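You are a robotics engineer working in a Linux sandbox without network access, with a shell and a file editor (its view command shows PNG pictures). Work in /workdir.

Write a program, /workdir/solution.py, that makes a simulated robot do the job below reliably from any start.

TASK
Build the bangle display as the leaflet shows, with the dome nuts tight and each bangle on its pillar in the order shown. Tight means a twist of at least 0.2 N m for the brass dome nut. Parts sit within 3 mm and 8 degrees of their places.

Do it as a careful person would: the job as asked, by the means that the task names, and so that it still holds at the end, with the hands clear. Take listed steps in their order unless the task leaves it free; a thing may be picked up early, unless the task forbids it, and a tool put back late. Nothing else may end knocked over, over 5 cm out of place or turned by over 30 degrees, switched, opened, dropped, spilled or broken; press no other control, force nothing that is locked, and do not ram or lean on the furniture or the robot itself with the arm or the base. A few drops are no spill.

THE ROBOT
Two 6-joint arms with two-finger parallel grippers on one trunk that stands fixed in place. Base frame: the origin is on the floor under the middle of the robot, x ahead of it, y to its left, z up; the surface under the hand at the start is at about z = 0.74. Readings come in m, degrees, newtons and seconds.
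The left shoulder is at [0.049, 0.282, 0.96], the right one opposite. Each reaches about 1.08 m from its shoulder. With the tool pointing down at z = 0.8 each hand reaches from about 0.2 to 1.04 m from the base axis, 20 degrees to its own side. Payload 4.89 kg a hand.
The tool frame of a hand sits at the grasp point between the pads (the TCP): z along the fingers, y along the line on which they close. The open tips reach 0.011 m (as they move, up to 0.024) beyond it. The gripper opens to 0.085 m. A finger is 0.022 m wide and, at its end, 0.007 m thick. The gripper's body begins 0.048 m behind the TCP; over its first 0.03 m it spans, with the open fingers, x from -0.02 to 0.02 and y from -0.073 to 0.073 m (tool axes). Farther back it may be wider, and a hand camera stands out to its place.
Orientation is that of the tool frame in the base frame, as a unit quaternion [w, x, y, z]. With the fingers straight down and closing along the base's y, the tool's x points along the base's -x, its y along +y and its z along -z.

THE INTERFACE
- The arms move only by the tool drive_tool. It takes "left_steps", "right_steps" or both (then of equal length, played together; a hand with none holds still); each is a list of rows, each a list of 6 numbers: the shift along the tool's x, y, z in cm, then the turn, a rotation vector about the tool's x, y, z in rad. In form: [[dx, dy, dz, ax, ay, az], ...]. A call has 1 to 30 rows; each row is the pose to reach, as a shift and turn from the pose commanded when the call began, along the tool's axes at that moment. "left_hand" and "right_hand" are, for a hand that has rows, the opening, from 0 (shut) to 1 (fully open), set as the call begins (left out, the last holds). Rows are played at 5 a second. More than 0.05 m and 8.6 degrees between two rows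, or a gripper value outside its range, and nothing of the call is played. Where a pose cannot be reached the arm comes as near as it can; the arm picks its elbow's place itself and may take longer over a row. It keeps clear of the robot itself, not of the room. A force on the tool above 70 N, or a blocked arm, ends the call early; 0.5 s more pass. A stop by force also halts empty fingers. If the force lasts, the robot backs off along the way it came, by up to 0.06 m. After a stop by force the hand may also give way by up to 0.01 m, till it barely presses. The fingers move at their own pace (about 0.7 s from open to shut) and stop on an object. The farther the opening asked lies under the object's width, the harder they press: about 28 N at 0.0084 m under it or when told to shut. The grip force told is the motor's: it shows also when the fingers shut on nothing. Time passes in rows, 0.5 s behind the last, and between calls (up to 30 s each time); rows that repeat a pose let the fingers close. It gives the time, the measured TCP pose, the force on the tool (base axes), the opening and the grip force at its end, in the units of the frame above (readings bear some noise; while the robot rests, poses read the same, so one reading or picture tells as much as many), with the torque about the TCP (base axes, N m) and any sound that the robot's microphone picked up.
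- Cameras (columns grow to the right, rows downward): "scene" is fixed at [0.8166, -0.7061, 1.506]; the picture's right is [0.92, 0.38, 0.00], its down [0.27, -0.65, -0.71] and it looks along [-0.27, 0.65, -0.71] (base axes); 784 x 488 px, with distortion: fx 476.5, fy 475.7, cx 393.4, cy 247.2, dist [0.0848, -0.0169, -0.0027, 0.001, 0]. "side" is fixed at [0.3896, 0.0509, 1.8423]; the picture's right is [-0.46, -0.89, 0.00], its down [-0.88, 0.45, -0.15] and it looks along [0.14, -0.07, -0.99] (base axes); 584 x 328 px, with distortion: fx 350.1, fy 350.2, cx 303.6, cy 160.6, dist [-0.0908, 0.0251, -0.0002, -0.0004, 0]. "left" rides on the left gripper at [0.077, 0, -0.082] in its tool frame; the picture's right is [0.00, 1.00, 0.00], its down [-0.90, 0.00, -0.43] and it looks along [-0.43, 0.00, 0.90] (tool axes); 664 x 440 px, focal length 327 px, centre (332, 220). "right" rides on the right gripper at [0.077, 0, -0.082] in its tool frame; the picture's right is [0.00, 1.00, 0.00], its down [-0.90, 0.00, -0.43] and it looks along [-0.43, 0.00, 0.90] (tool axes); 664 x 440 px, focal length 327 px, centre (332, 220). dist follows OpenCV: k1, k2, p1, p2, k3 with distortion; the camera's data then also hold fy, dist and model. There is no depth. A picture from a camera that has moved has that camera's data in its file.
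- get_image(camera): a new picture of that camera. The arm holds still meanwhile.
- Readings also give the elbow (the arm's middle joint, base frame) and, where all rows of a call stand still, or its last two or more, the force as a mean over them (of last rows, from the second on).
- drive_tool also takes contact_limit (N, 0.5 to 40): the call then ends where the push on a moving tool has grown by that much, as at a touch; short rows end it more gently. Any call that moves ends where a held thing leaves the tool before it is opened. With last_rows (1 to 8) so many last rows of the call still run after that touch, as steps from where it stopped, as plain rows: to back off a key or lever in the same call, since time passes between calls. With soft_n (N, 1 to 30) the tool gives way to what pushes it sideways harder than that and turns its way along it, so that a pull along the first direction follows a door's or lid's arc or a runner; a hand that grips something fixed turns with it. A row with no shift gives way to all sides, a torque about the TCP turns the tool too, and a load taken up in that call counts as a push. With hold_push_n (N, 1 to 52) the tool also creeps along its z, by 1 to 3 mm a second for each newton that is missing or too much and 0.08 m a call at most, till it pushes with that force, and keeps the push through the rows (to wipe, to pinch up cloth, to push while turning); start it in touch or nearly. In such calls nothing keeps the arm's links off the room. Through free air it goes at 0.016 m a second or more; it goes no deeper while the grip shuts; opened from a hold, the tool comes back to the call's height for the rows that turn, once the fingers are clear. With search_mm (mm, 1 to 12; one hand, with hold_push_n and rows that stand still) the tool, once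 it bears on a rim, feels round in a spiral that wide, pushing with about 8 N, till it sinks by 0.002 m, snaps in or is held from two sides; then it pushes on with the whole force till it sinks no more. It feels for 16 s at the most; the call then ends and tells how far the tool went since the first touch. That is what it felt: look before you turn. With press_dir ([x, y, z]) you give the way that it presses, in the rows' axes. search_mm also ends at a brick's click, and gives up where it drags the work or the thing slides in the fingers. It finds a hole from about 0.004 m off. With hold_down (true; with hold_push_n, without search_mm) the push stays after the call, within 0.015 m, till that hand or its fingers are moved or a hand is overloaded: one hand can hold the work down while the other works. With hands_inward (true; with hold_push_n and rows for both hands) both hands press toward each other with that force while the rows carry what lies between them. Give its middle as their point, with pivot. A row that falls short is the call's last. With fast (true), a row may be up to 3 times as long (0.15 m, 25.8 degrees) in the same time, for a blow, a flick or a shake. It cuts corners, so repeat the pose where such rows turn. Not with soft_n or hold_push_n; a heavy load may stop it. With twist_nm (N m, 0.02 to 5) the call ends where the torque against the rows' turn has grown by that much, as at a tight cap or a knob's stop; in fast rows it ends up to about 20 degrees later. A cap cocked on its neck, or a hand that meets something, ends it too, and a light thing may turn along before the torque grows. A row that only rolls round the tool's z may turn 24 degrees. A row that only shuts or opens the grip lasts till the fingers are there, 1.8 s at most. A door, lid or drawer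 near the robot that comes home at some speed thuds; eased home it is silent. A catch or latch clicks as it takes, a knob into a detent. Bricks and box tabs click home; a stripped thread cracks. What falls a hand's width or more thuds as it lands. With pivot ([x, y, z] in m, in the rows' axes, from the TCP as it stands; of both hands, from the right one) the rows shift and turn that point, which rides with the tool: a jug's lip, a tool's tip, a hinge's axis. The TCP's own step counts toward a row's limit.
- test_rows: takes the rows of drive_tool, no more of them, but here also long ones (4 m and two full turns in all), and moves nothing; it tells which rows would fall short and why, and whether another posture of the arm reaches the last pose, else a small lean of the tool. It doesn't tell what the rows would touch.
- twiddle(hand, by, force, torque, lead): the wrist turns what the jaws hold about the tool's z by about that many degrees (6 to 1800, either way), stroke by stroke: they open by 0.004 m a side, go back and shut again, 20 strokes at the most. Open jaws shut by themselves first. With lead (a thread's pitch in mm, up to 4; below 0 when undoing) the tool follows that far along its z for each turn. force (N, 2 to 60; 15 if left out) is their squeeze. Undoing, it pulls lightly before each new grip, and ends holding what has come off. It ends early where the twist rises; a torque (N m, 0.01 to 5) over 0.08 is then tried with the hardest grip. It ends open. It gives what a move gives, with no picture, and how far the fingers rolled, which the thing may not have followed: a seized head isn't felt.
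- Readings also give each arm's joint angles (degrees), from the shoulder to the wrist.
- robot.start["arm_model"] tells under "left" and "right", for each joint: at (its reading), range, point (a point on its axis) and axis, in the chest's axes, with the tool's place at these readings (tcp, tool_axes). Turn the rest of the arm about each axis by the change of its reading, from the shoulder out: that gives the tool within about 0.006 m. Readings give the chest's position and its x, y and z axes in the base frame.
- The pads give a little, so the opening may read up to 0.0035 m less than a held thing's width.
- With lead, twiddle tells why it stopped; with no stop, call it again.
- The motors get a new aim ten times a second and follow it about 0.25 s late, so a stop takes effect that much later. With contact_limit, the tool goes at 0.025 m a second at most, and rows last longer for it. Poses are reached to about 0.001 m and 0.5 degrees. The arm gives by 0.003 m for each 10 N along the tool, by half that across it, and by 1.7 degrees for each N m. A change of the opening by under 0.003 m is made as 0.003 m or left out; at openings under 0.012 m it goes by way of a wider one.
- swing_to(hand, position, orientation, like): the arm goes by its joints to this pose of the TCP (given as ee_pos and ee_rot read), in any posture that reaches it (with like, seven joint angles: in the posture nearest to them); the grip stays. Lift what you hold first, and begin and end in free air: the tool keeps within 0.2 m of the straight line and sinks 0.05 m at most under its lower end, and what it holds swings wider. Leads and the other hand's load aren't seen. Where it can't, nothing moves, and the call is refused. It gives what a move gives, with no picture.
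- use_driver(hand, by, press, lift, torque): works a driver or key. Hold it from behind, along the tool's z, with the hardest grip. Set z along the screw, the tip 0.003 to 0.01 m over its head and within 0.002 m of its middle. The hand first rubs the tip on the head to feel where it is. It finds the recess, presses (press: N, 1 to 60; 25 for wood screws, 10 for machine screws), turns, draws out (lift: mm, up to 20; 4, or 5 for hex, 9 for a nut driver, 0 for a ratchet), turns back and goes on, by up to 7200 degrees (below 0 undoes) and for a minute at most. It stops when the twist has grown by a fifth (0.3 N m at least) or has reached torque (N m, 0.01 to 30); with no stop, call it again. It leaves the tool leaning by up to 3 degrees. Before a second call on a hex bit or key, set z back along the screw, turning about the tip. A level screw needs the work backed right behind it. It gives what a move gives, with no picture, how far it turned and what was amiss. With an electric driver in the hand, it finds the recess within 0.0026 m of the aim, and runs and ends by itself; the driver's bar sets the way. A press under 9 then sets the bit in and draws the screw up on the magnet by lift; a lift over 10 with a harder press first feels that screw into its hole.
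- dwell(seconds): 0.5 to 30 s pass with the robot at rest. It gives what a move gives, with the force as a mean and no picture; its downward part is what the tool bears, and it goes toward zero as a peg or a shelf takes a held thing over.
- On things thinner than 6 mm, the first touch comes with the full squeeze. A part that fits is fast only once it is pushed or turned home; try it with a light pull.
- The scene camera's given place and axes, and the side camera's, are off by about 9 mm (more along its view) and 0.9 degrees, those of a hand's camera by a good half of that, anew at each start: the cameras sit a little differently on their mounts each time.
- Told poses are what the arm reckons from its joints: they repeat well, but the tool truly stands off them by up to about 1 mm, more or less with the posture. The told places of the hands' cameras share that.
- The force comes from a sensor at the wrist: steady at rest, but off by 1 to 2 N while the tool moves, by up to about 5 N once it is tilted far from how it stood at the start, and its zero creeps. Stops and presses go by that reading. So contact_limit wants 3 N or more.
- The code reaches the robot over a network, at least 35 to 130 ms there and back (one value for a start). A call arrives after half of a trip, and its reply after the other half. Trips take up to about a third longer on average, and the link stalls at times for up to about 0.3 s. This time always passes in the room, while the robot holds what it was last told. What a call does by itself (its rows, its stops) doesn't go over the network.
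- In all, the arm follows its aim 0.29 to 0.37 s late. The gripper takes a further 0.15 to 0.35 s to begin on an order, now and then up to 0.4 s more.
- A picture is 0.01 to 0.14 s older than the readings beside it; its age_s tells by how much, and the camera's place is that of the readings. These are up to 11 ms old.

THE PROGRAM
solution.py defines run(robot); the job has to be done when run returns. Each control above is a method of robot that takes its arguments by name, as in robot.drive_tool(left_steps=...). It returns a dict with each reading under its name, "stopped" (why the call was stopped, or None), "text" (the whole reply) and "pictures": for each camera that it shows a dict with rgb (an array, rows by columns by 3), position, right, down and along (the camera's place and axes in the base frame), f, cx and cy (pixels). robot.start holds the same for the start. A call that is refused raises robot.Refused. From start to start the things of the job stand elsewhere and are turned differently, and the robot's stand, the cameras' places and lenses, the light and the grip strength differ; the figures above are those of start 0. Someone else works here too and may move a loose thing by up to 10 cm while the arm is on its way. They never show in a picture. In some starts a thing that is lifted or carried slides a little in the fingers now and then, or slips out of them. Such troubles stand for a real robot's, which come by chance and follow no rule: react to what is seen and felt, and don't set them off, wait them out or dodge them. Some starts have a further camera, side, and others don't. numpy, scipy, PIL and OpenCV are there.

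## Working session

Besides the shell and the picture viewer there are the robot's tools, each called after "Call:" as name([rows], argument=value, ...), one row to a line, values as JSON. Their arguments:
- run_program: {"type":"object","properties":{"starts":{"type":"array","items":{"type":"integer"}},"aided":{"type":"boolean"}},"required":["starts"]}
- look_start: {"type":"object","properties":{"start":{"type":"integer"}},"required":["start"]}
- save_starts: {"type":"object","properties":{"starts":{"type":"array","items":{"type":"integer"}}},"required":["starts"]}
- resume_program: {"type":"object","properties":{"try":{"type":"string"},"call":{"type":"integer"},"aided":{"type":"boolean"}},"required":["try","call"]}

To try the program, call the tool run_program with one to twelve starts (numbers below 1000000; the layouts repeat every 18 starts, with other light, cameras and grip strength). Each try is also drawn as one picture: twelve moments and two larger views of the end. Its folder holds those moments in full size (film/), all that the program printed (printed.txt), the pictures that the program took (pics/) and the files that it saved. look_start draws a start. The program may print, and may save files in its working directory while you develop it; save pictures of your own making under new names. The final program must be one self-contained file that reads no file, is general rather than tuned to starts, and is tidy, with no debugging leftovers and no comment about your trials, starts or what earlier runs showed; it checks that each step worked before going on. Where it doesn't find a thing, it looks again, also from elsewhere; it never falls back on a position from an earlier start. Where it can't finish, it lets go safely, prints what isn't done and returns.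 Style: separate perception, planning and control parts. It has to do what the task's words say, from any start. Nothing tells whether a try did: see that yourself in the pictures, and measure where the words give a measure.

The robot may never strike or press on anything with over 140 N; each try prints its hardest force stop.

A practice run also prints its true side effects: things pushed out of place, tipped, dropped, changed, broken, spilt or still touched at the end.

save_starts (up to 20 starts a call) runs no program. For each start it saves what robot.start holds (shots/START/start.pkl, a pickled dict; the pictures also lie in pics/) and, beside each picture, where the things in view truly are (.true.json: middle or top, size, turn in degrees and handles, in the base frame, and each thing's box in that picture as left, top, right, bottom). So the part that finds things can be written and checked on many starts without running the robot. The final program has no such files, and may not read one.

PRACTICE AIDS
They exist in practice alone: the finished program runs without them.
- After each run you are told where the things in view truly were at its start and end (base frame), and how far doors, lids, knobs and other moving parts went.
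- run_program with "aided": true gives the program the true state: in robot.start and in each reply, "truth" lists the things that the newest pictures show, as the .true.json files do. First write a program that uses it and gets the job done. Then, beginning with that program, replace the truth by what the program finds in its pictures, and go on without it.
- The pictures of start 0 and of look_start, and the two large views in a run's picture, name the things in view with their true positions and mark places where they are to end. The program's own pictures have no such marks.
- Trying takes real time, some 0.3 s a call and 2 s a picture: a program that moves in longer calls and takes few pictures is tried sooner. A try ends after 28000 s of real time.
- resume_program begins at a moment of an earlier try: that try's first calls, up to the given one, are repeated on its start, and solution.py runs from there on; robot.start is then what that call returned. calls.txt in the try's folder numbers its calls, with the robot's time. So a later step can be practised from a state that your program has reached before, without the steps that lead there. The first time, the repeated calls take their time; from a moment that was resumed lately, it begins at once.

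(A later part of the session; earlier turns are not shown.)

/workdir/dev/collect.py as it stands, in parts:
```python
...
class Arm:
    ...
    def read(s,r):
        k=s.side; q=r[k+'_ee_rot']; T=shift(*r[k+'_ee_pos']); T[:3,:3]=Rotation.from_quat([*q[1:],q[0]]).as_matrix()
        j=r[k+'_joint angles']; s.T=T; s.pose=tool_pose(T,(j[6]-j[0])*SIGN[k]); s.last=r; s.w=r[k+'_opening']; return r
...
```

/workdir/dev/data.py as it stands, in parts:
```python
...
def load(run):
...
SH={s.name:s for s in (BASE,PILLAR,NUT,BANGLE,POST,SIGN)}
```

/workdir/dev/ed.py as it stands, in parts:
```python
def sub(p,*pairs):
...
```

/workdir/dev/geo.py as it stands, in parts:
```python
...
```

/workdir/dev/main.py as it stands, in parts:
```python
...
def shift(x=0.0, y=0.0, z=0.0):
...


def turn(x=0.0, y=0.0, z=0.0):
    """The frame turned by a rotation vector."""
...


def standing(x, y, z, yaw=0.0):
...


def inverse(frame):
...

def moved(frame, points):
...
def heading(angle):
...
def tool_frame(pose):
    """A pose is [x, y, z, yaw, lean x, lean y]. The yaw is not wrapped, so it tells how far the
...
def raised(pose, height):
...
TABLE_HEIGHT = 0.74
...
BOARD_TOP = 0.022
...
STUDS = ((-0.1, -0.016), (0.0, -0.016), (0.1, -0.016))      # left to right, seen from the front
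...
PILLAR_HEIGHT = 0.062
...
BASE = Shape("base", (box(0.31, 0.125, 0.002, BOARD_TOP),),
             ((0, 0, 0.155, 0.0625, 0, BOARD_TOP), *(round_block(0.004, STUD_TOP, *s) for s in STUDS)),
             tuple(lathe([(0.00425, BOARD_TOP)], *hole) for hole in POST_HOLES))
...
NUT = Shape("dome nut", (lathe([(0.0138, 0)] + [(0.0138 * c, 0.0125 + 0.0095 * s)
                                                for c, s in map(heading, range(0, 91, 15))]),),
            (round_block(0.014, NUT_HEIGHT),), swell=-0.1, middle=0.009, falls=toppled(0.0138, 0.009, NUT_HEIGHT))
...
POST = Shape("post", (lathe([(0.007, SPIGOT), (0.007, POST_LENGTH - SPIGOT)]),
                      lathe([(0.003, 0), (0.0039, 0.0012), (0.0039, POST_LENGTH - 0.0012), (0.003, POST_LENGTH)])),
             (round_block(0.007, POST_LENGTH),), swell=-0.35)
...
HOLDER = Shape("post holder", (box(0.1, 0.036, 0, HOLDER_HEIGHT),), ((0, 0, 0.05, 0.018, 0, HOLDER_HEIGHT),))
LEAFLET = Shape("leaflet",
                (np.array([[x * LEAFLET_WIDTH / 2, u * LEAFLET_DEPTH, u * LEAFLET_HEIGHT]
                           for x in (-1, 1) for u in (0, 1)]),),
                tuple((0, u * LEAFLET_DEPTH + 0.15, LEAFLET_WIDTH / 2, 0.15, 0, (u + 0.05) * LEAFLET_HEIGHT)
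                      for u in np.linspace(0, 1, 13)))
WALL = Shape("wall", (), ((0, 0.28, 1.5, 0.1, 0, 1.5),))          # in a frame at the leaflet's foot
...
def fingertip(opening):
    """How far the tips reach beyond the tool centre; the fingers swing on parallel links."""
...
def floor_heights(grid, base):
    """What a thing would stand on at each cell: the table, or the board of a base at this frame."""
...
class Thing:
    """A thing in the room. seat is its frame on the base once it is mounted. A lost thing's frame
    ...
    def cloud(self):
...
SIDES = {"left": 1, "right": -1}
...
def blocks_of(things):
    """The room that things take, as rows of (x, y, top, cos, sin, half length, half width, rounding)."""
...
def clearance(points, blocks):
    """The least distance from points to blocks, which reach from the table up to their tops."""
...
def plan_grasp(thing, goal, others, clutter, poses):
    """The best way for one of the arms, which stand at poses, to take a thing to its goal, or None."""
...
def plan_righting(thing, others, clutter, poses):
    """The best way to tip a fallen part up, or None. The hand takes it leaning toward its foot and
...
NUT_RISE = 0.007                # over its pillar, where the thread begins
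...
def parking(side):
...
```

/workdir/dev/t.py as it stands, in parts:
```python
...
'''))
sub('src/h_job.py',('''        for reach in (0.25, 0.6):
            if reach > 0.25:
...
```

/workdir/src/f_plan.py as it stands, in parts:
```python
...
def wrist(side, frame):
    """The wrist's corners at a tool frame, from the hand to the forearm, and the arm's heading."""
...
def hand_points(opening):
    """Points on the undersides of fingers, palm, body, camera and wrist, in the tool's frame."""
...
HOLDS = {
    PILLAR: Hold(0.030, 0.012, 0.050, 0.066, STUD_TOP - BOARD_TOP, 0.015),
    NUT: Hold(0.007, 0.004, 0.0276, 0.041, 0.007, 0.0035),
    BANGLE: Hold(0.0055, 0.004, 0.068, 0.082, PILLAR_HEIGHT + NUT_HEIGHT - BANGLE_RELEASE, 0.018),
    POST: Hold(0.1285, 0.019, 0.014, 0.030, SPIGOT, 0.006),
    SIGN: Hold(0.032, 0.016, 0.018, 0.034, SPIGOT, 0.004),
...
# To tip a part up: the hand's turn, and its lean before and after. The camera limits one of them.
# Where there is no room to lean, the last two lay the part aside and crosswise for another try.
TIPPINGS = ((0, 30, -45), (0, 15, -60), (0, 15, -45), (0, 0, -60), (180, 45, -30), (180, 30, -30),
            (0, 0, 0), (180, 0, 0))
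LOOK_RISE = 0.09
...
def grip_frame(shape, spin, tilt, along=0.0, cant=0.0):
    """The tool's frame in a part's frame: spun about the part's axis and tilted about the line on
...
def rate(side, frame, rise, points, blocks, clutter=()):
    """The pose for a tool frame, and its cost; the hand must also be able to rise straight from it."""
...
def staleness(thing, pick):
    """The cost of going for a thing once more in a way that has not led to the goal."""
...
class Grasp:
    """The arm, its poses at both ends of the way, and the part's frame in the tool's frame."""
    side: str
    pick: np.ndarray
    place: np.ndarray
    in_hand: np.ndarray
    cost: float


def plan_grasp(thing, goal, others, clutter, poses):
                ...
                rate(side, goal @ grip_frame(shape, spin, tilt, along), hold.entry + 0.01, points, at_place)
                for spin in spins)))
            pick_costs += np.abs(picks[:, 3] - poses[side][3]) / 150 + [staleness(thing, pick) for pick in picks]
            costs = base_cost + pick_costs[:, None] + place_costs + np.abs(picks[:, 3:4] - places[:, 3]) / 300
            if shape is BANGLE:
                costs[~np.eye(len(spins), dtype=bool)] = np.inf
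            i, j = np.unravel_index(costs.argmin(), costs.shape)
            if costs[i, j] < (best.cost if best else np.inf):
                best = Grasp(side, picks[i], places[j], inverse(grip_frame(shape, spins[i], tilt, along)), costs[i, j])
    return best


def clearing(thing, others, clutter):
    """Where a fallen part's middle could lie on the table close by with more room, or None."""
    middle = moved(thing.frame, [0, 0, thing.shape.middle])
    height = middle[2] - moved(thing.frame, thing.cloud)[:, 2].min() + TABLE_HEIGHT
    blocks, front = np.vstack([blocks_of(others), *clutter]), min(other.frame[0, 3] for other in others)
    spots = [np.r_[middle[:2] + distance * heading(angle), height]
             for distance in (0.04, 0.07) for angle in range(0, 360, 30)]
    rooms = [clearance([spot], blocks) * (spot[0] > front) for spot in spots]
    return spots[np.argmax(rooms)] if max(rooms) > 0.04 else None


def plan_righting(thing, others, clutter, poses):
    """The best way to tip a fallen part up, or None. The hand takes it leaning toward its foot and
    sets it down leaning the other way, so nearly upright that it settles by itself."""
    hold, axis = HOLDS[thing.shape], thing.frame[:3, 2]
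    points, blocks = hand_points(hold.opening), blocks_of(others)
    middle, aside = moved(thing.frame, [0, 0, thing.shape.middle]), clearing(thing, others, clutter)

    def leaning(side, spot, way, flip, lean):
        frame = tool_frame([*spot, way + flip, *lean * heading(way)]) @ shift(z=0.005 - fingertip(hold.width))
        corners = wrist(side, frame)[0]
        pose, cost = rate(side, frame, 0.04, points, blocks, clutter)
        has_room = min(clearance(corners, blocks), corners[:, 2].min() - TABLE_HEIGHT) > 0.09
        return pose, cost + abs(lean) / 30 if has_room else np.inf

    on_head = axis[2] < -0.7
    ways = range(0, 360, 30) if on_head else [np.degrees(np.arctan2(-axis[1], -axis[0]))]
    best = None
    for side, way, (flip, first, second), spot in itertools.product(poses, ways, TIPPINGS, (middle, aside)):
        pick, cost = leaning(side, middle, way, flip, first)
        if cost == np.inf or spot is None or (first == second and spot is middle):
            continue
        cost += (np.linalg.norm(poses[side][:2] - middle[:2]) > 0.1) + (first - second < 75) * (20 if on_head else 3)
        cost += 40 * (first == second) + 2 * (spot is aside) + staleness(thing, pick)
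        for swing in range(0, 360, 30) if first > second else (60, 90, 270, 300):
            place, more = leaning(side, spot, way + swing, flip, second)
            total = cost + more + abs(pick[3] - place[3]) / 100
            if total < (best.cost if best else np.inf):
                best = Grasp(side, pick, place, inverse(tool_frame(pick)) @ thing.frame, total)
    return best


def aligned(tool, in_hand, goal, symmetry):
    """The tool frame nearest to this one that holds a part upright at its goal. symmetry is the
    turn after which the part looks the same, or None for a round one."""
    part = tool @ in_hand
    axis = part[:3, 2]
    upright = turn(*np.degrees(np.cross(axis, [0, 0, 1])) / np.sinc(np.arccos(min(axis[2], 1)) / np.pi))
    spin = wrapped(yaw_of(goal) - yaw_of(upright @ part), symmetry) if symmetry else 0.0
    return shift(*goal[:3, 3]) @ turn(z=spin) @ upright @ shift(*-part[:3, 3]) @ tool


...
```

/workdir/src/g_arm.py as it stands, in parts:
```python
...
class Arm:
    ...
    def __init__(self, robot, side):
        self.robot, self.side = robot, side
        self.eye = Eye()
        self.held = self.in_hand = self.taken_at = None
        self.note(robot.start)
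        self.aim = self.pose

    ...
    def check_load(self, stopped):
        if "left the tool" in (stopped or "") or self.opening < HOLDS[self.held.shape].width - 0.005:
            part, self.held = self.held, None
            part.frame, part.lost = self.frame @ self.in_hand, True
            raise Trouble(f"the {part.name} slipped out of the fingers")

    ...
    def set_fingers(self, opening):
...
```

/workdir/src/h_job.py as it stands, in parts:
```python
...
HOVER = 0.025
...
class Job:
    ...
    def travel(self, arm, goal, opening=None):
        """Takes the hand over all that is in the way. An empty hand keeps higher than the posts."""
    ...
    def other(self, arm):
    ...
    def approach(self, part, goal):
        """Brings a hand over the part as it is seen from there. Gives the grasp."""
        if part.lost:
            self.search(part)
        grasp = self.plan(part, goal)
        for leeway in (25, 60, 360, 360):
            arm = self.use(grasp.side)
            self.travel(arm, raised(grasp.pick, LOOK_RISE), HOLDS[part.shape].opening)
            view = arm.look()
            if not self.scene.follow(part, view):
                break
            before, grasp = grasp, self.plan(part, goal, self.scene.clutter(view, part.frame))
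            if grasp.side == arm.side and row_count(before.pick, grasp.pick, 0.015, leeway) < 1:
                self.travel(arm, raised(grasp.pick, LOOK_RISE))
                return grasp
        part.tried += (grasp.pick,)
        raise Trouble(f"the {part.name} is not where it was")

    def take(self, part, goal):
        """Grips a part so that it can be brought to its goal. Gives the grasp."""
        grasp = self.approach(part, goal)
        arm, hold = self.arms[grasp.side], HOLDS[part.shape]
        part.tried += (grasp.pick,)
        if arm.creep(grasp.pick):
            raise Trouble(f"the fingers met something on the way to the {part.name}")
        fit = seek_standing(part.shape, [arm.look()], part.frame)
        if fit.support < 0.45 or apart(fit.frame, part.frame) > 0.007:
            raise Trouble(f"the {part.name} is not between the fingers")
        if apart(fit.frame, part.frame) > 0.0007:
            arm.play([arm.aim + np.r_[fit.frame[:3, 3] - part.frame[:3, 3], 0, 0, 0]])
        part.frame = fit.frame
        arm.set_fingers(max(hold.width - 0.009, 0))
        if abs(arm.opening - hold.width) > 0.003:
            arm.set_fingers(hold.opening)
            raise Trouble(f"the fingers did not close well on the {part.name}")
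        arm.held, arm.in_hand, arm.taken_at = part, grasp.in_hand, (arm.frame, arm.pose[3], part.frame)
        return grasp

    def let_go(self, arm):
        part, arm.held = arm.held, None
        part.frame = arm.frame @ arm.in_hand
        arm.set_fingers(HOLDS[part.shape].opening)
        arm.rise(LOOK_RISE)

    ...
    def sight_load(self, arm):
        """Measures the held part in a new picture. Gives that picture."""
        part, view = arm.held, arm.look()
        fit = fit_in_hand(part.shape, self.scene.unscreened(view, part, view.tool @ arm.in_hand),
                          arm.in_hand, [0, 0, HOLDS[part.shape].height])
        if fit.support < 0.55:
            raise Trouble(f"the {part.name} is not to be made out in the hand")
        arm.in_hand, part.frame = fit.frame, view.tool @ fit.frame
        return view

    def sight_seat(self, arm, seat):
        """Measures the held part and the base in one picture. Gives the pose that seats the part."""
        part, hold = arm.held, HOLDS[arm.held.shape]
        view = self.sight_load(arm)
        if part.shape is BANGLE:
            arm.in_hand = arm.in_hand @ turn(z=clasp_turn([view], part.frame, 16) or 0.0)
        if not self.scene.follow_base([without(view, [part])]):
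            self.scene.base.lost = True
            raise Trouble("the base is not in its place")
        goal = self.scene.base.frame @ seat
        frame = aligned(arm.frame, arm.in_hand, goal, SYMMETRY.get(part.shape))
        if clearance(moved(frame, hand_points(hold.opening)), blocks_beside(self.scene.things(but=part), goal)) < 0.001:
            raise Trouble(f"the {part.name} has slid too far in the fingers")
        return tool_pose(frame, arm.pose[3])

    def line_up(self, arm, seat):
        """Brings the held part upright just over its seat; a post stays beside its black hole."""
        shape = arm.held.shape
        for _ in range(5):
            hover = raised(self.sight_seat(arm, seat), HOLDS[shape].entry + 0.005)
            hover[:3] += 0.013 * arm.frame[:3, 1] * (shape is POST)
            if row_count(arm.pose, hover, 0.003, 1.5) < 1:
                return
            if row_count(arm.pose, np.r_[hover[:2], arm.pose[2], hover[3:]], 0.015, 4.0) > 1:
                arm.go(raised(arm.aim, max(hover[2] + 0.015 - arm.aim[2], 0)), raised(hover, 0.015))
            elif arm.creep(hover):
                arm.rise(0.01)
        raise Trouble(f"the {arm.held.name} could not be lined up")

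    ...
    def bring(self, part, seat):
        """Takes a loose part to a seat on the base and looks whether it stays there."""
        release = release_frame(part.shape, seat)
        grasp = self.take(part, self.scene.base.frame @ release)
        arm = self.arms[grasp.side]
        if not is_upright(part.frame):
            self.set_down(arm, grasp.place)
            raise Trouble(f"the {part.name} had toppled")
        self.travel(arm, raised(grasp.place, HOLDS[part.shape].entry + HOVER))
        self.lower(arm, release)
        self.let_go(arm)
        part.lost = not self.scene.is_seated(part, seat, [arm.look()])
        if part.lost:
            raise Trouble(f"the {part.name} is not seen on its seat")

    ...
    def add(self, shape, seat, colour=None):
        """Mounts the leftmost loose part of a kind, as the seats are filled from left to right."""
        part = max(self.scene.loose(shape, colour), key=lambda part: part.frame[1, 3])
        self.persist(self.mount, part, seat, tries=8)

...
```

```bash
cd /workdir/dev && cat > t_mc.py <<'E'
from data import *
import sys
D=sum([pickle.load(open(f'follow_{k}.pkl','rb')) for k in 'abc'],[])
A=dict(SH,**{'post holder':HOLDER,'leaflet':LEAFLET,'wall':WALL})
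D=[d for d in D if d['shape'] in('pillar','dome nut') and d['ok']]
rng=np.random.default_rng(int(sys.argv[2])); mode=sys.argv[1]; bad=[]; N=0; weak=0
poses={s:parking(s) for s in SIDES}
while N<int(sys.argv[3]):
    d=D[rng.integers(len(D))]; sh=SH[d['shape']]; others=[Thing(A[a],b,c,e) for a,b,c,e in d['things']]
    k=sum(o.shape is sh and o.seat is not None for o in others)
    goal=d['base']@standing(*STUDS[k],BOARD_TOP+(sh is NUT)*(PILLAR_HEIGHT+NUT_RISE))
    if mode=='moved':
        F=shift(*rng.uniform(0.04,0.1)*heading(rng.uniform(0,360)))@d['after']; gap=0.012
    else:
        u=rng.uniform(0.3,1); xy=d['after'][:2,3]*(1-u)+goal[:2,3]*u+rng.normal(0,0.06,2)
        z=floor_heights(xy[None,None],d['base'])[0,0]
        F=shift(*xy,z)@turn(z=rng.uniform(0,360))@(sh.falls[0] if mode=='lying' else np.eye(4)); gap=0.001
    t=Thing(sh,F); c=moved(F,t.cloud)+[0,0,0.002]
    bl=blocks_of(others)
    if c[:,2].min()>0.755:
        if len(set(floor_heights(c[None,:,:2],d['base'])[0]))>1: continue
        bl=bl[bl[:,2]>0.77]
    c[:,2]=np.minimum(c[:,2],c[:,2].min()+0.001)
    if clearance(c,bl)<gap or F[0,3]<0.41: continue
    N+=1
    g=plan_righting(t,others,(),poses) if mode=='lying' else plan_grasp(t,goal,others,(),poses)
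    near=min(others,key=lambda o:clearance(c,blocks_of([o])) if not(o.shape is BASE and c[0,2]>0.755) else 1)
    if g is None: bad.append((sh.name,d['run'][9:],np.round(F[:3,3],3).tolist(),near.name,round(float(clearance(c,bl))*1000)))
    elif g.cost>40: weak+=1
print(mode,N,'none',len(bad),'lay aside',weak)
for b in bad[:25]: print('  ',*b)
E
(timeout 550 python3 t_mc.py moved 1 300 > /tmp/a.txt 2>&1; timeout 200 python3 t_mc.py upright 1 200 >> /tmp/a.txt 2>&1) & timeout 550 python3 t_mc.py lying 1 300 > /tmp/b.txt 2>&1; wait; cat /tmp/a.txt /tmp/b.txt
```

```text
moved 300 none 0 lay aside 0
upright 200 none 1 lay aside 0
   dome nut 42 [0.695, 0.022, 0.74] post holder 1
lying 300 none 89 lay aside 19
   dome nut 41 [0.622, -0.068, 0.776] pillar 4
   dome nut 43 [0.518, 0.023, 0.754] base 25
   dome nut 45 [0.663, -0.047, 0.776] pillar 15
   dome nut 45 [0.559, -0.232, 0.754] base 23
   dome nut 39 [0.683, -0.122, 0.776] pillar 5
   pillar 47 [0.449, -0.013, 0.765] dome nut 15
   dome nut 37 [0.519, 0.018, 0.754] base 12
   dome nut 42 [0.513, 0.105, 0.754] base 18
   dome nut 36 [0.616, 0.075, 0.776] pillar 8
   dome nut 36 [0.576, 0.087, 0.776] pillar 10
   pillar 47 [0.636, -0.121, 0.765] base 11
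   dome nut 37 [0.575, 0.083, 0.776] pillar 4
   dome nut 41 [0.679, 0.094, 0.754] base 15
   dome nut 41 [0.504, 0.001, 0.754] base 6
   dome nut 39 [0.801, -0.151, 0.754] base 13
   dome nut 40 [0.667, 0.027, 0.776] pillar 13
   dome nut 46 [0.731, -0.005, 0.776] pillar 10
   dome nut 47 [0.555, 0.011, 0.776] pillar 9
   dome nut 45 [0.547, -0.133, 0.754] base 22
   pillar 45 [0.508, -0.021, 0.765] dome nut 2
   dome nut 36 [0.613, 0.067, 0.776] pillar 11
   pillar 36 [0.646, -0.011, 0.787] pillar 3
   dome nut 46 [0.678, -0.036, 0.754] base 8
   dome nut 47 [0.497, -0.003, 0.754] base 6
   dome nut 41 [0.494, 0.111, 0.754] base 14
```

```bash
cd /workdir/dev && cp -r ../src src_031 && python3 - <<'E'
import ed
s=open('/workdir/src/f_plan.py').read()
a=s.index('def clearing'); b=s.index('def aligned')
new='''def clearing(thing, others, clutter):
    """Where a fallen part's middle could lie on the table close by with more room, or None."""
    middle = moved(thing.frame, [0, 0, thing.shape.middle])
    height = middle[2] - moved(thing.frame, thing.cloud)[:, 2].min() + TABLE_HEIGHT
    blocks, front = np.vstack([blocks_of(others), *clutter]), min(other.frame[0, 3] for other in others)
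    spots = [np.r_[middle[:2] + distance * heading(angle), height]
             for distance in (0.04, 0.08, 0.12) for angle in range(0, 360, 20)]
    rooms = [clearance([spot], blocks) * (spot[0] > front) for spot in spots]
    return spots[np.argmax(rooms)] if max(rooms) > 0.04 else None


def rescues(thing):
    """Ways to handle a fallen part, as (cost, hold, way, the hand's turn, its lean before and after).
    The hand takes it leaning toward its foot and sets it down leaning the other way, so nearly
    upright that it settles by itself. Failing that, it only carries it, if need be by its ends."""
    hold, axis, length = HOLDS[thing.shape], thing.frame[:3, 2], thing.cloud[:, 2].max()
    on_head = axis[2] < -0.7
    footward = np.degrees(np.arctan2(-axis[1], -axis[0]))
    for way in range(0, 360, 30) if on_head else [footward]:
        for flip, first, second in TIPPINGS:
            yield (first - second < 75) * (20 if on_head else 3), hold, way, flip, first, second
    for spin, lean in itertools.product(range(0, 360, 30), (0, -20, 20, -40)):
        width = length if spin % 180 == 90 and not on_head else hold.width
        if on_head or spin % 90 == 0:
            yield 40, replace(hold, width=width, opening=width + 0.009), footward + spin, 0, lean, lean


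def plan_righting(thing, others, clutter, poses):
    """The best way to tip a fallen part up or to lay it where that can be done, or None."""
    blocks = blocks_of(others)
    middle, aside = moved(thing.frame, [0, 0, thing.shape.middle]), clearing(thing, others, clutter)

    def leaning(side, hold, spot, way, flip, lean):
        frame = tool_frame([*spot, way + flip, *lean * heading(way)]) @ shift(z=0.005 - fingertip(hold.width))
        corners = wrist(side, frame)[0]
        pose, cost = rate(side, frame, 0.04, hand_points(hold.opening), blocks, clutter)
        has_room = min(clearance(corners, blocks), corners[:, 2].min() - TABLE_HEIGHT) > 0.09
        return pose, cost + abs(lean) / 30 if has_room else np.inf

    best = None
    for (cost, hold, way, flip, first, second), side in itertools.product(rescues(thing), poses):
        pick, pick_cost = leaning(side, hold, middle, way, flip, first)
        cost += pick_cost + staleness(thing, pick) + (np.linalg.norm(poses[side][:2] - middle[:2]) > 0.1)
        for spot, swing in itertools.product((middle, aside) if first > second else (aside,), range(0, 360, 30)):
            if spot is None or cost >= (best.cost if best else np.inf):
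                continue
            place, place_cost = leaning(side, hold, spot, way + swing, flip, second)
            total = cost + place_cost + 2 * (spot is aside) + abs(pick[3] - place[3]) / 100
            if total < (best.cost if best else np.inf):
                best = Grasp(side, hold, pick, place, inverse(tool_frame(pick)) @ thing.frame, total)
    return best


'''
open('/workdir/src/f_plan.py','w').write(s[:a]+new+s[b:])
ed.sub('src/f_plan.py',
("""# Where there is no room to lean, the last two lay the part aside and crosswise for another try.
TIPPINGS = ((0, 30, -45), (0, 15, -60), (0, 15, -45), (0, 0, -60), (180, 45, -30), (180, 30, -30),
            (0, 0, 0), (180, 0, 0))""","TIPPINGS = ((0, 30, -45), (0, 15, -60), (0, 15, -45), (0, 0, -60), (180, 45, -30), (180, 30, -30))"),
('''    """The arm, its poses at both ends of the way, and the part's frame in the tool's frame."""
    side: str
''','''    """The arm, its hold, its poses at both ends of the way, and the part's frame in the tool's frame."""
    side: str
    hold: Hold
'''),
("""                best = Grasp(side, picks[i], places[j], inverse(grip_frame(shape, spins[i], tilt, along)), costs[i, j])
""","""                in_hand = inverse(grip_frame(shape, spins[i], tilt, along))
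                best = Grasp(side, hold, picks[i], places[j], in_hand, costs[i, j])
"""))
ed.sub('src/g_arm.py',
("self.held = self.in_hand = self.taken_at = None","self.held = self.hold = self.in_hand = self.taken_at = None"),
("self.opening < HOLDS[self.held.shape].width - 0.005","self.opening < self.hold.width - 0.005"))
ed.sub('src/h_job.py',
("tries=8)","tries=12)"),
("raised(grasp.pick, LOOK_RISE), HOLDS[part.shape].opening)","raised(grasp.pick, LOOK_RISE), grasp.hold.opening)"),
("                self.travel(arm, raised(grasp.pick, LOOK_RISE))\n","                self.travel(arm, raised(grasp.pick, LOOK_RISE), grasp.hold.opening)\n"),
("arm, hold = self.arms[grasp.side], HOLDS[part.shape]\n","arm, hold = self.arms[grasp.side], grasp.hold\n"),
("""        arm.held, arm.in_hand, arm.taken_at = part, grasp.in_hand, (arm.frame, arm.pose[3], part.frame)
""","""        arm.held, arm.hold, arm.in_hand = part, hold, grasp.in_hand
        arm.taken_at = arm.frame, arm.pose[3], part.frame
"""),
("        arm.set_fingers(HOLDS[part.shape].opening)\n","        arm.set_fingers(arm.hold.opening)\n"),
("[0, 0, HOLDS[part.shape].height])","[0, 0, arm.hold.height])"),
("""        part, hold = arm.held, HOLDS[arm.held.shape]
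        view = self""","""        part, hold = arm.held, arm.hold
        view = self"""),
("""        shape = arm.held.shape
        for _ in range(5):
            hover = raised(self.sight_seat(arm, seat), HOLDS[shape].entry + 0.005)
            hover[:3] += 0.013 * arm.frame[:3, 1] * (shape is POST)
""","""        for _ in range(5):
            hover = raised(self.sight_seat(arm, seat), arm.hold.entry + 0.005)
            hover[:3] += 0.013 * arm.frame[:3, 1] * (arm.held.shape is POST)
"""),
("""        part, hold = arm.held, HOLDS[arm.held.shape]
        for nudge""","""        part, hold = arm.held, arm.hold
        for nudge"""),
("raised(grasp.place, HOLDS[part.shape].entry + HOVER)","raised(grasp.place, grasp.hold.entry + HOVER)"))
E
grep -n "HOLDS" ../src/h_job.py ../src/g_arm.py; timeout 500 python3 t_mc.py lying 1 300
```

```text
../src/h_job.py:338:        arm.set_fingers(HOLDS[NUT].width - 0.008)
../src/h_job.py:343:        arm.set_fingers(HOLDS[NUT].opening - 0.004)
../src/h_job.py:355:        arm.set_fingers(HOLDS[NUT].opening - 0.004)
../src/h_job.py:363:        self.travel(arm, raised(self.grip_pose(arm, nut, 160), 0.04), HOLDS[NUT].opening)
lying 300 none 28 lay aside 76
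   dome nut 36 [0.616, 0.075, 0.776] pillar 8
   dome nut 36 [0.576, 0.087, 0.776] pillar 10
   dome nut 46 [0.731, -0.005, 0.776] pillar 10
   pillar 36 [0.646, -0.011, 0.787] pillar 3
   dome nut 39 [0.705, -0.255, 0.754] base 1
   dome nut 45 [0.573, -0.092, 0.754] base 5
   dome nut 46 [0.681, 0.034, 0.754] base 3
   dome nut 37 [0.523, 0.132, 0.754] base 5
   dome nut 47 [0.543, 0.088, 0.776] pillar 3
   dome nut 41 [0.449, 0.014, 0.754] dome nut 6
   dome nut 40 [0.621, -0.079, 0.754] base 6
   dome nut 46 [0.684, 0.062, 0.754] base 8
   dome nut 46 [0.676, 0.083, 0.754] base 5
   dome nut 42 [0.56, 0.11, 0.776] pillar 8
   dome nut 39 [0.733, -0.014, 0.776] pillar 3
   pillar 41 [0.552, 0.083, 0.787] dome nut 11
   pillar 41 [0.556, 0.072, 0.787] dome nut 18
   pillar 45 [0.67, -0.134, 0.787] pillar 13
   dome nut 36 [0.465, 0.008, 0.754] dome nut 4
   dome nut 41 [0.599, 0.063, 0.776] pillar 10
   pillar 43 [0.646, 0.152, 0.787] pillar 11
   dome nut 40 [0.634, -0.049, 0.754] base 3
   dome nut 46 [0.728, 0.014, 0.776] pillar 2
   dome nut 37 [0.526, 0.015, 0.754] base 5
   dome nut 46 [0.721, 0.083, 0.776] pillar 7
```

```bash
cd /workdir && wc -l src/*.py && cat dev/mk.sh && cat src/a_head.py src/b_shapes.py src/c_view.py
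```

```text
   97 src/a_head.py
  101 src/b_shapes.py
   82 src/c_view.py
  161 src/d_fit.py
  195 src/e_find.py
  175 src/e_scene.py
  338 src/f_plan.py
  123 src/g_arm.py
  427 src/h_job.py
 1699 total
#!/bin/bash
# usage: mk.sh [past_run upto] : builds a development solution.py
cd /workdir; cat src/?_*.py > solution.py
A=""; [ -n "$1" ] && A=",'/workdir/runs/$1/log.pkl',$2"
[ -n "$SAB" ] && A="$A,sabotage='$SAB'"
cat >> solution.py <<F


_run = run
def run(robot):
    import sys; sys.path.insert(0,'/workdir/dev'); import wrap
    class Names:
        def __getattr__(s,k):
            try: return globals()['_run' if k=='run' else k]
            except KeyError: raise AttributeError(k)
        def __setattr__(s,k,v): globals()[k]=v
    wrap.main(Names(),robot$A)
F
python3 -m pyflakes solution.py 2>/dev/null | head; python3 -c "import solution"
"""Builds the bangle display of the leaflet: pillars, dome nuts, bangles, posts and header sign.

The program has four parts: the known shapes, perception (hand cameras), planning (reach,
clearance, grasps, paths) and control (the arms and the steps of the job).
Lengths are in metres, angles in degrees, and a frame is a 4 x 4 matrix.
"""
import itertools
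from dataclasses import dataclass, replace

import cv2
import numpy as np
from scipy.spatial.transform import Rotation

# =====================================================================================
# Geometry
# =====================================================================================

FINGERS_DOWN = np.diag([-1.0, 1.0, -1.0, 1.0])


def shift(x=0.0, y=0.0, z=0.0):
    frame = np.eye(4)
    frame[:3, 3] = x, y, z
    return frame


def turn(x=0.0, y=0.0, z=0.0):
    """The frame turned by a rotation vector."""
    frame = np.eye(4)
    frame[:3, :3] = cv2.Rodrigues(np.radians([x, y, z]))[0]
    return frame


def standing(x, y, z, yaw=0.0):
    return shift(x, y, z) @ turn(z=yaw)


def inverse(frame):
    return np.linalg.inv(frame)


def moved(frame, points):
    return np.asarray(points) @ frame[:3, :3].T + frame[:3, 3]


def yaw_of(frame):
    return np.degrees(np.arctan2(frame[1, 0], frame[0, 0]))


def is_upright(frame):
    return frame[2, 2] > 0.7


def wrapped(angle, period=360.0):
    return (angle + period / 2) % period - period / 2


def heading(angle):
    return np.array([np.cos(np.radians(angle)), np.sin(np.radians(angle))])


def apart(a, b):
    """The level distance between the origins of two frames."""
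    return np.linalg.norm(a[:2, 3] - b[:2, 3])


def tool_frame(pose):
    """A pose is [x, y, z, yaw, lean x, lean y]. The yaw is not wrapped, so it tells how far the
    wrist is wound; the lean is the way and the angle by which the fingers leave the vertical."""
    return shift(*pose[:3]) @ turn(pose[5], -pose[4]) @ turn(z=pose[3]) @ FINGERS_DOWN


def tool_pose(frame, near_yaw):
    along = frame[:3, 2]
    level = max(np.hypot(along[0], along[1]), 1e-9)
    lean = along[:2] / level * np.degrees(np.arctan2(level, -along[2]))
    yaw = yaw_of(turn(-lean[1], lean[0]) @ frame @ FINGERS_DOWN)
    return np.r_[frame[:3, 3], near_yaw + wrapped(yaw - near_yaw), lean]


def raised(pose, height):
    return pose + [0, 0, height, 0, 0, 0]


def box(length, width, bottom, top):
    """Points along the long edges of a box."""
    return np.array([[x * length / 2, y * width / 2, z]
                     for x in np.linspace(-1, 1, 13) for y in (-1, 1) for z in (bottom, top)])


def lathe(profile, x=0.0, y=0.0, count=48):
    """Points [around, along the profile, xyz] of a profile of (radius, height) turned about z."""
    radius, height = np.array(profile, float).T
    angle = np.linspace(0, 2 * np.pi, count, endpoint=False)[:, None]
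    return np.stack([x + radius * np.cos(angle), y + radius * np.sin(angle), height + 0 * angle], -1)


# =====================================================================================
# The parts, the leaflet's design and the hand
# =====================================================================================

TABLE_HEIGHT = 0.74


@dataclass(frozen=True, eq=False)
class Shape:
    """A thing in its own frame, whose origin lies in the middle of its underside.

    solids are convex pieces and marks are flat dark spots, both as point clouds; a hollow shape
    is a ring. blocks are (x, y, half length, half width, rounding, top), the room that it takes.
    swell is by how many pixels blur makes it look larger: light things grow, dark ones shrink.
    middle is the height of its centre of mass, and falls are its frames when it has toppled.
    """
    name: str
    solids: tuple
    blocks: tuple
    marks: tuple = ()
    hollow: bool = False
    swell: float = 0.0
    middle: float = 0.0
    falls: tuple = ()


def round_block(radius, top, x=0.0, y=0.0):
    return (x, y, 0.0, 0.0, radius, top)


def toppled(radius, middle, height):
    """The frames of a round part that lies on its side, pointing any way, or stands on its head."""
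    on_side = shift(z=radius) @ turn(y=90) @ shift(z=-middle)
    return (*(turn(z=yaw) @ on_side for yaw in range(0, 360, 20)), shift(z=height) @ turn(y=180))


BOARD_TOP = 0.022
STUD_TOP = BOARD_TOP + 0.076
STUDS = ((-0.1, -0.016), (0.0, -0.016), (0.1, -0.016))      # left to right, seen from the front
POST_HOLES = ((-0.05, 0.046), (0.05, 0.046))
PILLAR_HEIGHT = 0.062
NUT_HEIGHT = 0.022
NUT_PITCH = 0.00125
BANGLE_HEIGHT = 0.011
BANGLE_RADIUS = 0.0308
CLASP_ARC = 30.0
SPIGOT = 0.014
POST_LENGTH = 0.163
HOLDER_HEIGHT = 0.020
LEAFLET_WIDTH, LEAFLET_DEPTH, LEAFLET_HEIGHT = 0.43, 0.167, 0.267

BASE = Shape("base", (box(0.31, 0.125, 0.002, BOARD_TOP),),
             ((0, 0, 0.155, 0.0625, 0, BOARD_TOP), *(round_block(0.004, STUD_TOP, *s) for s in STUDS)),
             tuple(lathe([(0.00425, BOARD_TOP)], *hole) for hole in POST_HOLES))
PILLAR = Shape("pillar", (lathe([(0.025, 0), (0.025, 0.045), (0.016, PILLAR_HEIGHT)]),),
               (round_block(0.025, 0.048), round_block(0.021, PILLAR_HEIGHT)),
               (lathe([(0.0045, PILLAR_HEIGHT)]),),
               swell=0.35, middle=0.028, falls=toppled(0.025, 0.028, PILLAR_HEIGHT))
NUT = Shape("dome nut", (lathe([(0.0138, 0)] + [(0.0138 * c, 0.0125 + 0.0095 * s)
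                                                for c, s in map(heading, range(0, 91, 15))]),),
            (round_block(0.014, NUT_HEIGHT),), swell=-0.1, middle=0.009, falls=toppled(0.0138, 0.009, NUT_HEIGHT))
BANGLE = Shape("bangle", (lathe([(BANGLE_RADIUS + 0.0032 * c, 0.0055 + 0.0055 * s)
                                 for c, s in map(heading, range(0, 360, 20))], count=72),),
               (round_block(0.035, BANGLE_HEIGHT),), hollow=True, swell=0.25)
POST = Shape("post", (lathe([(0.007, SPIGOT), (0.007, POST_LENGTH - SPIGOT)]),
                      lathe([(0.003, 0), (0.0039, 0.0012), (0.0039, POST_LENGTH - 0.0012), (0.003, POST_LENGTH)])),
             (round_block(0.007, POST_LENGTH),), swell=-0.35)
SIGN = Shape("header sign", (box(0.16, 0.018, 0, 0.05),), ((0, 0, 0.08, 0.009, 0, 0.05),), swell=-0.3)
HOLDER = Shape("post holder", (box(0.1, 0.036, 0, HOLDER_HEIGHT),), ((0, 0, 0.05, 0.018, 0, HOLDER_HEIGHT),))
LEAFLET = Shape("leaflet",
                (np.array([[x * LEAFLET_WIDTH / 2, u * LEAFLET_DEPTH, u * LEAFLET_HEIGHT]
                           for x in (-1, 1) for u in (0, 1)]),),
                tuple((0, u * LEAFLET_DEPTH + 0.15, LEAFLET_WIDTH / 2, 0.15, 0, (u + 0.05) * LEAFLET_HEIGHT)
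                      for u in np.linspace(0, 1, 13)))
WALL = Shape("wall", (), ((0, 0.28, 1.5, 0.1, 0, 1.5),))          # in a frame at the leaflet's foot

# The leaflet's bangles, bottom layer first and left to right, and where each layer's clasps point.
LAYERS = (("black", "brown", "blue"), ("tan", "pink", "green"), ("red", "silver", "purple"))
CLASP_YAWS = (-115.0, -90.0, -65.0)
TIGHT = 0.2                     # N m

FULL_OPENING = 0.085
PALM = -0.048
CAMERA_MOUNT = shift(0.077, 0, -0.082) @ turn(y=-25.5) @ turn(z=90)


def fingertip(opening):
    """How far the tips reach beyond the tool centre; the fingers swing on parallel links."""
    return np.sqrt(0.0575 ** 2 - (0.037 - (FULL_OPENING - opening) / 2) ** 2) - 0.033


def finger_sections(opening):
    """Cross-sections [finger, station, corner, xyz] of both fingers, from the tips to the body."""
    tip, pad = fingertip(opening), opening / 2
    stations = [(tip, pad, pad + 0.007, 0.011), (tip - 0.02, pad, pad + 0.013, 0.011),
                (tip - 0.037, pad, pad + 0.020, 0.0135), (tip - 0.05, pad, pad + 0.031, 0.02),
                (-0.065, 0.3 * pad, 0.063 + 0.24 * pad, 0.02)]
    return np.array([[[[-x, side * inner, z], [x, side * inner, z], [x, side * outer, z], [-x, side * outer, z]]
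                      for z, inner, outer, x in stations] for side in (-1, 1)])


# =====================================================================================
# Perception: pictures
# =====================================================================================

def table_colour(rgb, free):
    """The table is the greenest pale surface that fills a good share of any picture."""
    pixels = rgb[::4, ::4][free[::4, ::4]] + 1.0
    tint = np.log(pixels[:, [0, 2]] / pixels[:, [1]])
    pale = (pixels[:, 1] > 70) & (np.abs(tint).max(1) < 0.35)
    if pale.sum() < 50:
        return np.array([175.0, 195.0, 175.0])
    pixels, greenness = pixels[pale], tint[pale].sum(1)
    return np.median(pixels[np.abs(greenness - np.percentile(greenness, 12)) < 0.06], 0)


class Eye:
    """Where a hand's camera truly sits on its tool, and the datum, which corrects the arm's told
    poses so that the table lies at TABLE_HEIGHT."""

    def __init__(self):
        self.mount = CAMERA_MOUNT
        self.datum = np.eye(4)


class View:
    """One picture of a hand camera. Its tones are (lightness, red, blue) as logarithms of ratios
    to the table's colour, so the table is zero whatever the light and the colour cast."""

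    def __init__(self, picture, eye, opening):
        told = shift(*picture["position"])
        axes = np.stack([picture["right"], picture["down"], picture["along"]], 1)
        told[:3, :3] = Rotation.from_matrix(axes).as_matrix()
        self.picture, self.eye, self.opening = picture, eye, opening
        self.tool = eye.datum @ told @ inverse(CAMERA_MOUNT)
        self.focal = picture["f"]
        self.centre = np.array([picture["cx"], picture["cy"]]) - 0.5
        rgb = cv2.GaussianBlur(np.asarray(picture["rgb"], np.float32), (0, 0), 0.7)
        self.free = np.zeros(rgb.shape[:2], np.uint8)
        self.free[3:-14, 3:-3] = 1
        for finger in finger_sections(opening):
            for piece in zip(finger, finger[1:]):
                self.hide(moved(self.tool, np.vstack(piece)))
        table = table_colour(rgb, self.free > 0)
        self.image = rgb * np.float32(190 / table)
        logs = np.log((self.image + 8) / 198)
        self.tones = np.dstack([logs[..., 1], logs[..., 0] - logs[..., 1], logs[..., 2] - logs[..., 1]])

    def afresh(self):
        """The same picture by what is now known of the eye, with nothing but the fingers hidden."""
        return View(self.picture, self.eye, self.opening)

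    @property
    def camera(self):
        return self.tool @ self.eye.mount

    def pixels(self, points_in_camera):
        depth = np.maximum(points_in_camera[..., 2:], 0.005)
        return self.centre + self.focal * points_in_camera[..., :2] / depth

    def project(self, points):
        return self.pixels(moved(inverse(self.camera), points))

    def hide(self, points, margin=4):
        """Leaves out the pixels covered by a convex cloud of points."""
        hull = cv2.convexHull(np.int32(np.round(self.project(points.reshape(-1, 3)))))
        cv2.fillConvexPoly(self.free, hull, 0)
        cv2.polylines(self.free, [hull], True, 0, 2 * margin)

    def shows(self, pixels):
        return sample(self.free, pixels, cv2.INTER_NEAREST) > 0

    def tones_at(self, points):
        """The tones at points of the room, and whether each is in sight."""
        pixels = self.project(points)
        return sample(self.tones, pixels), self.shows(pixels)


def sample(image, pixels, method=cv2.INTER_LINEAR):
    grid = np.float32(pixels).reshape(-1, pixels.shape[-2], 2)
    return cv2.remap(image, grid, None, method).reshape(pixels.shape[:-1] + image.shape[2:])
```

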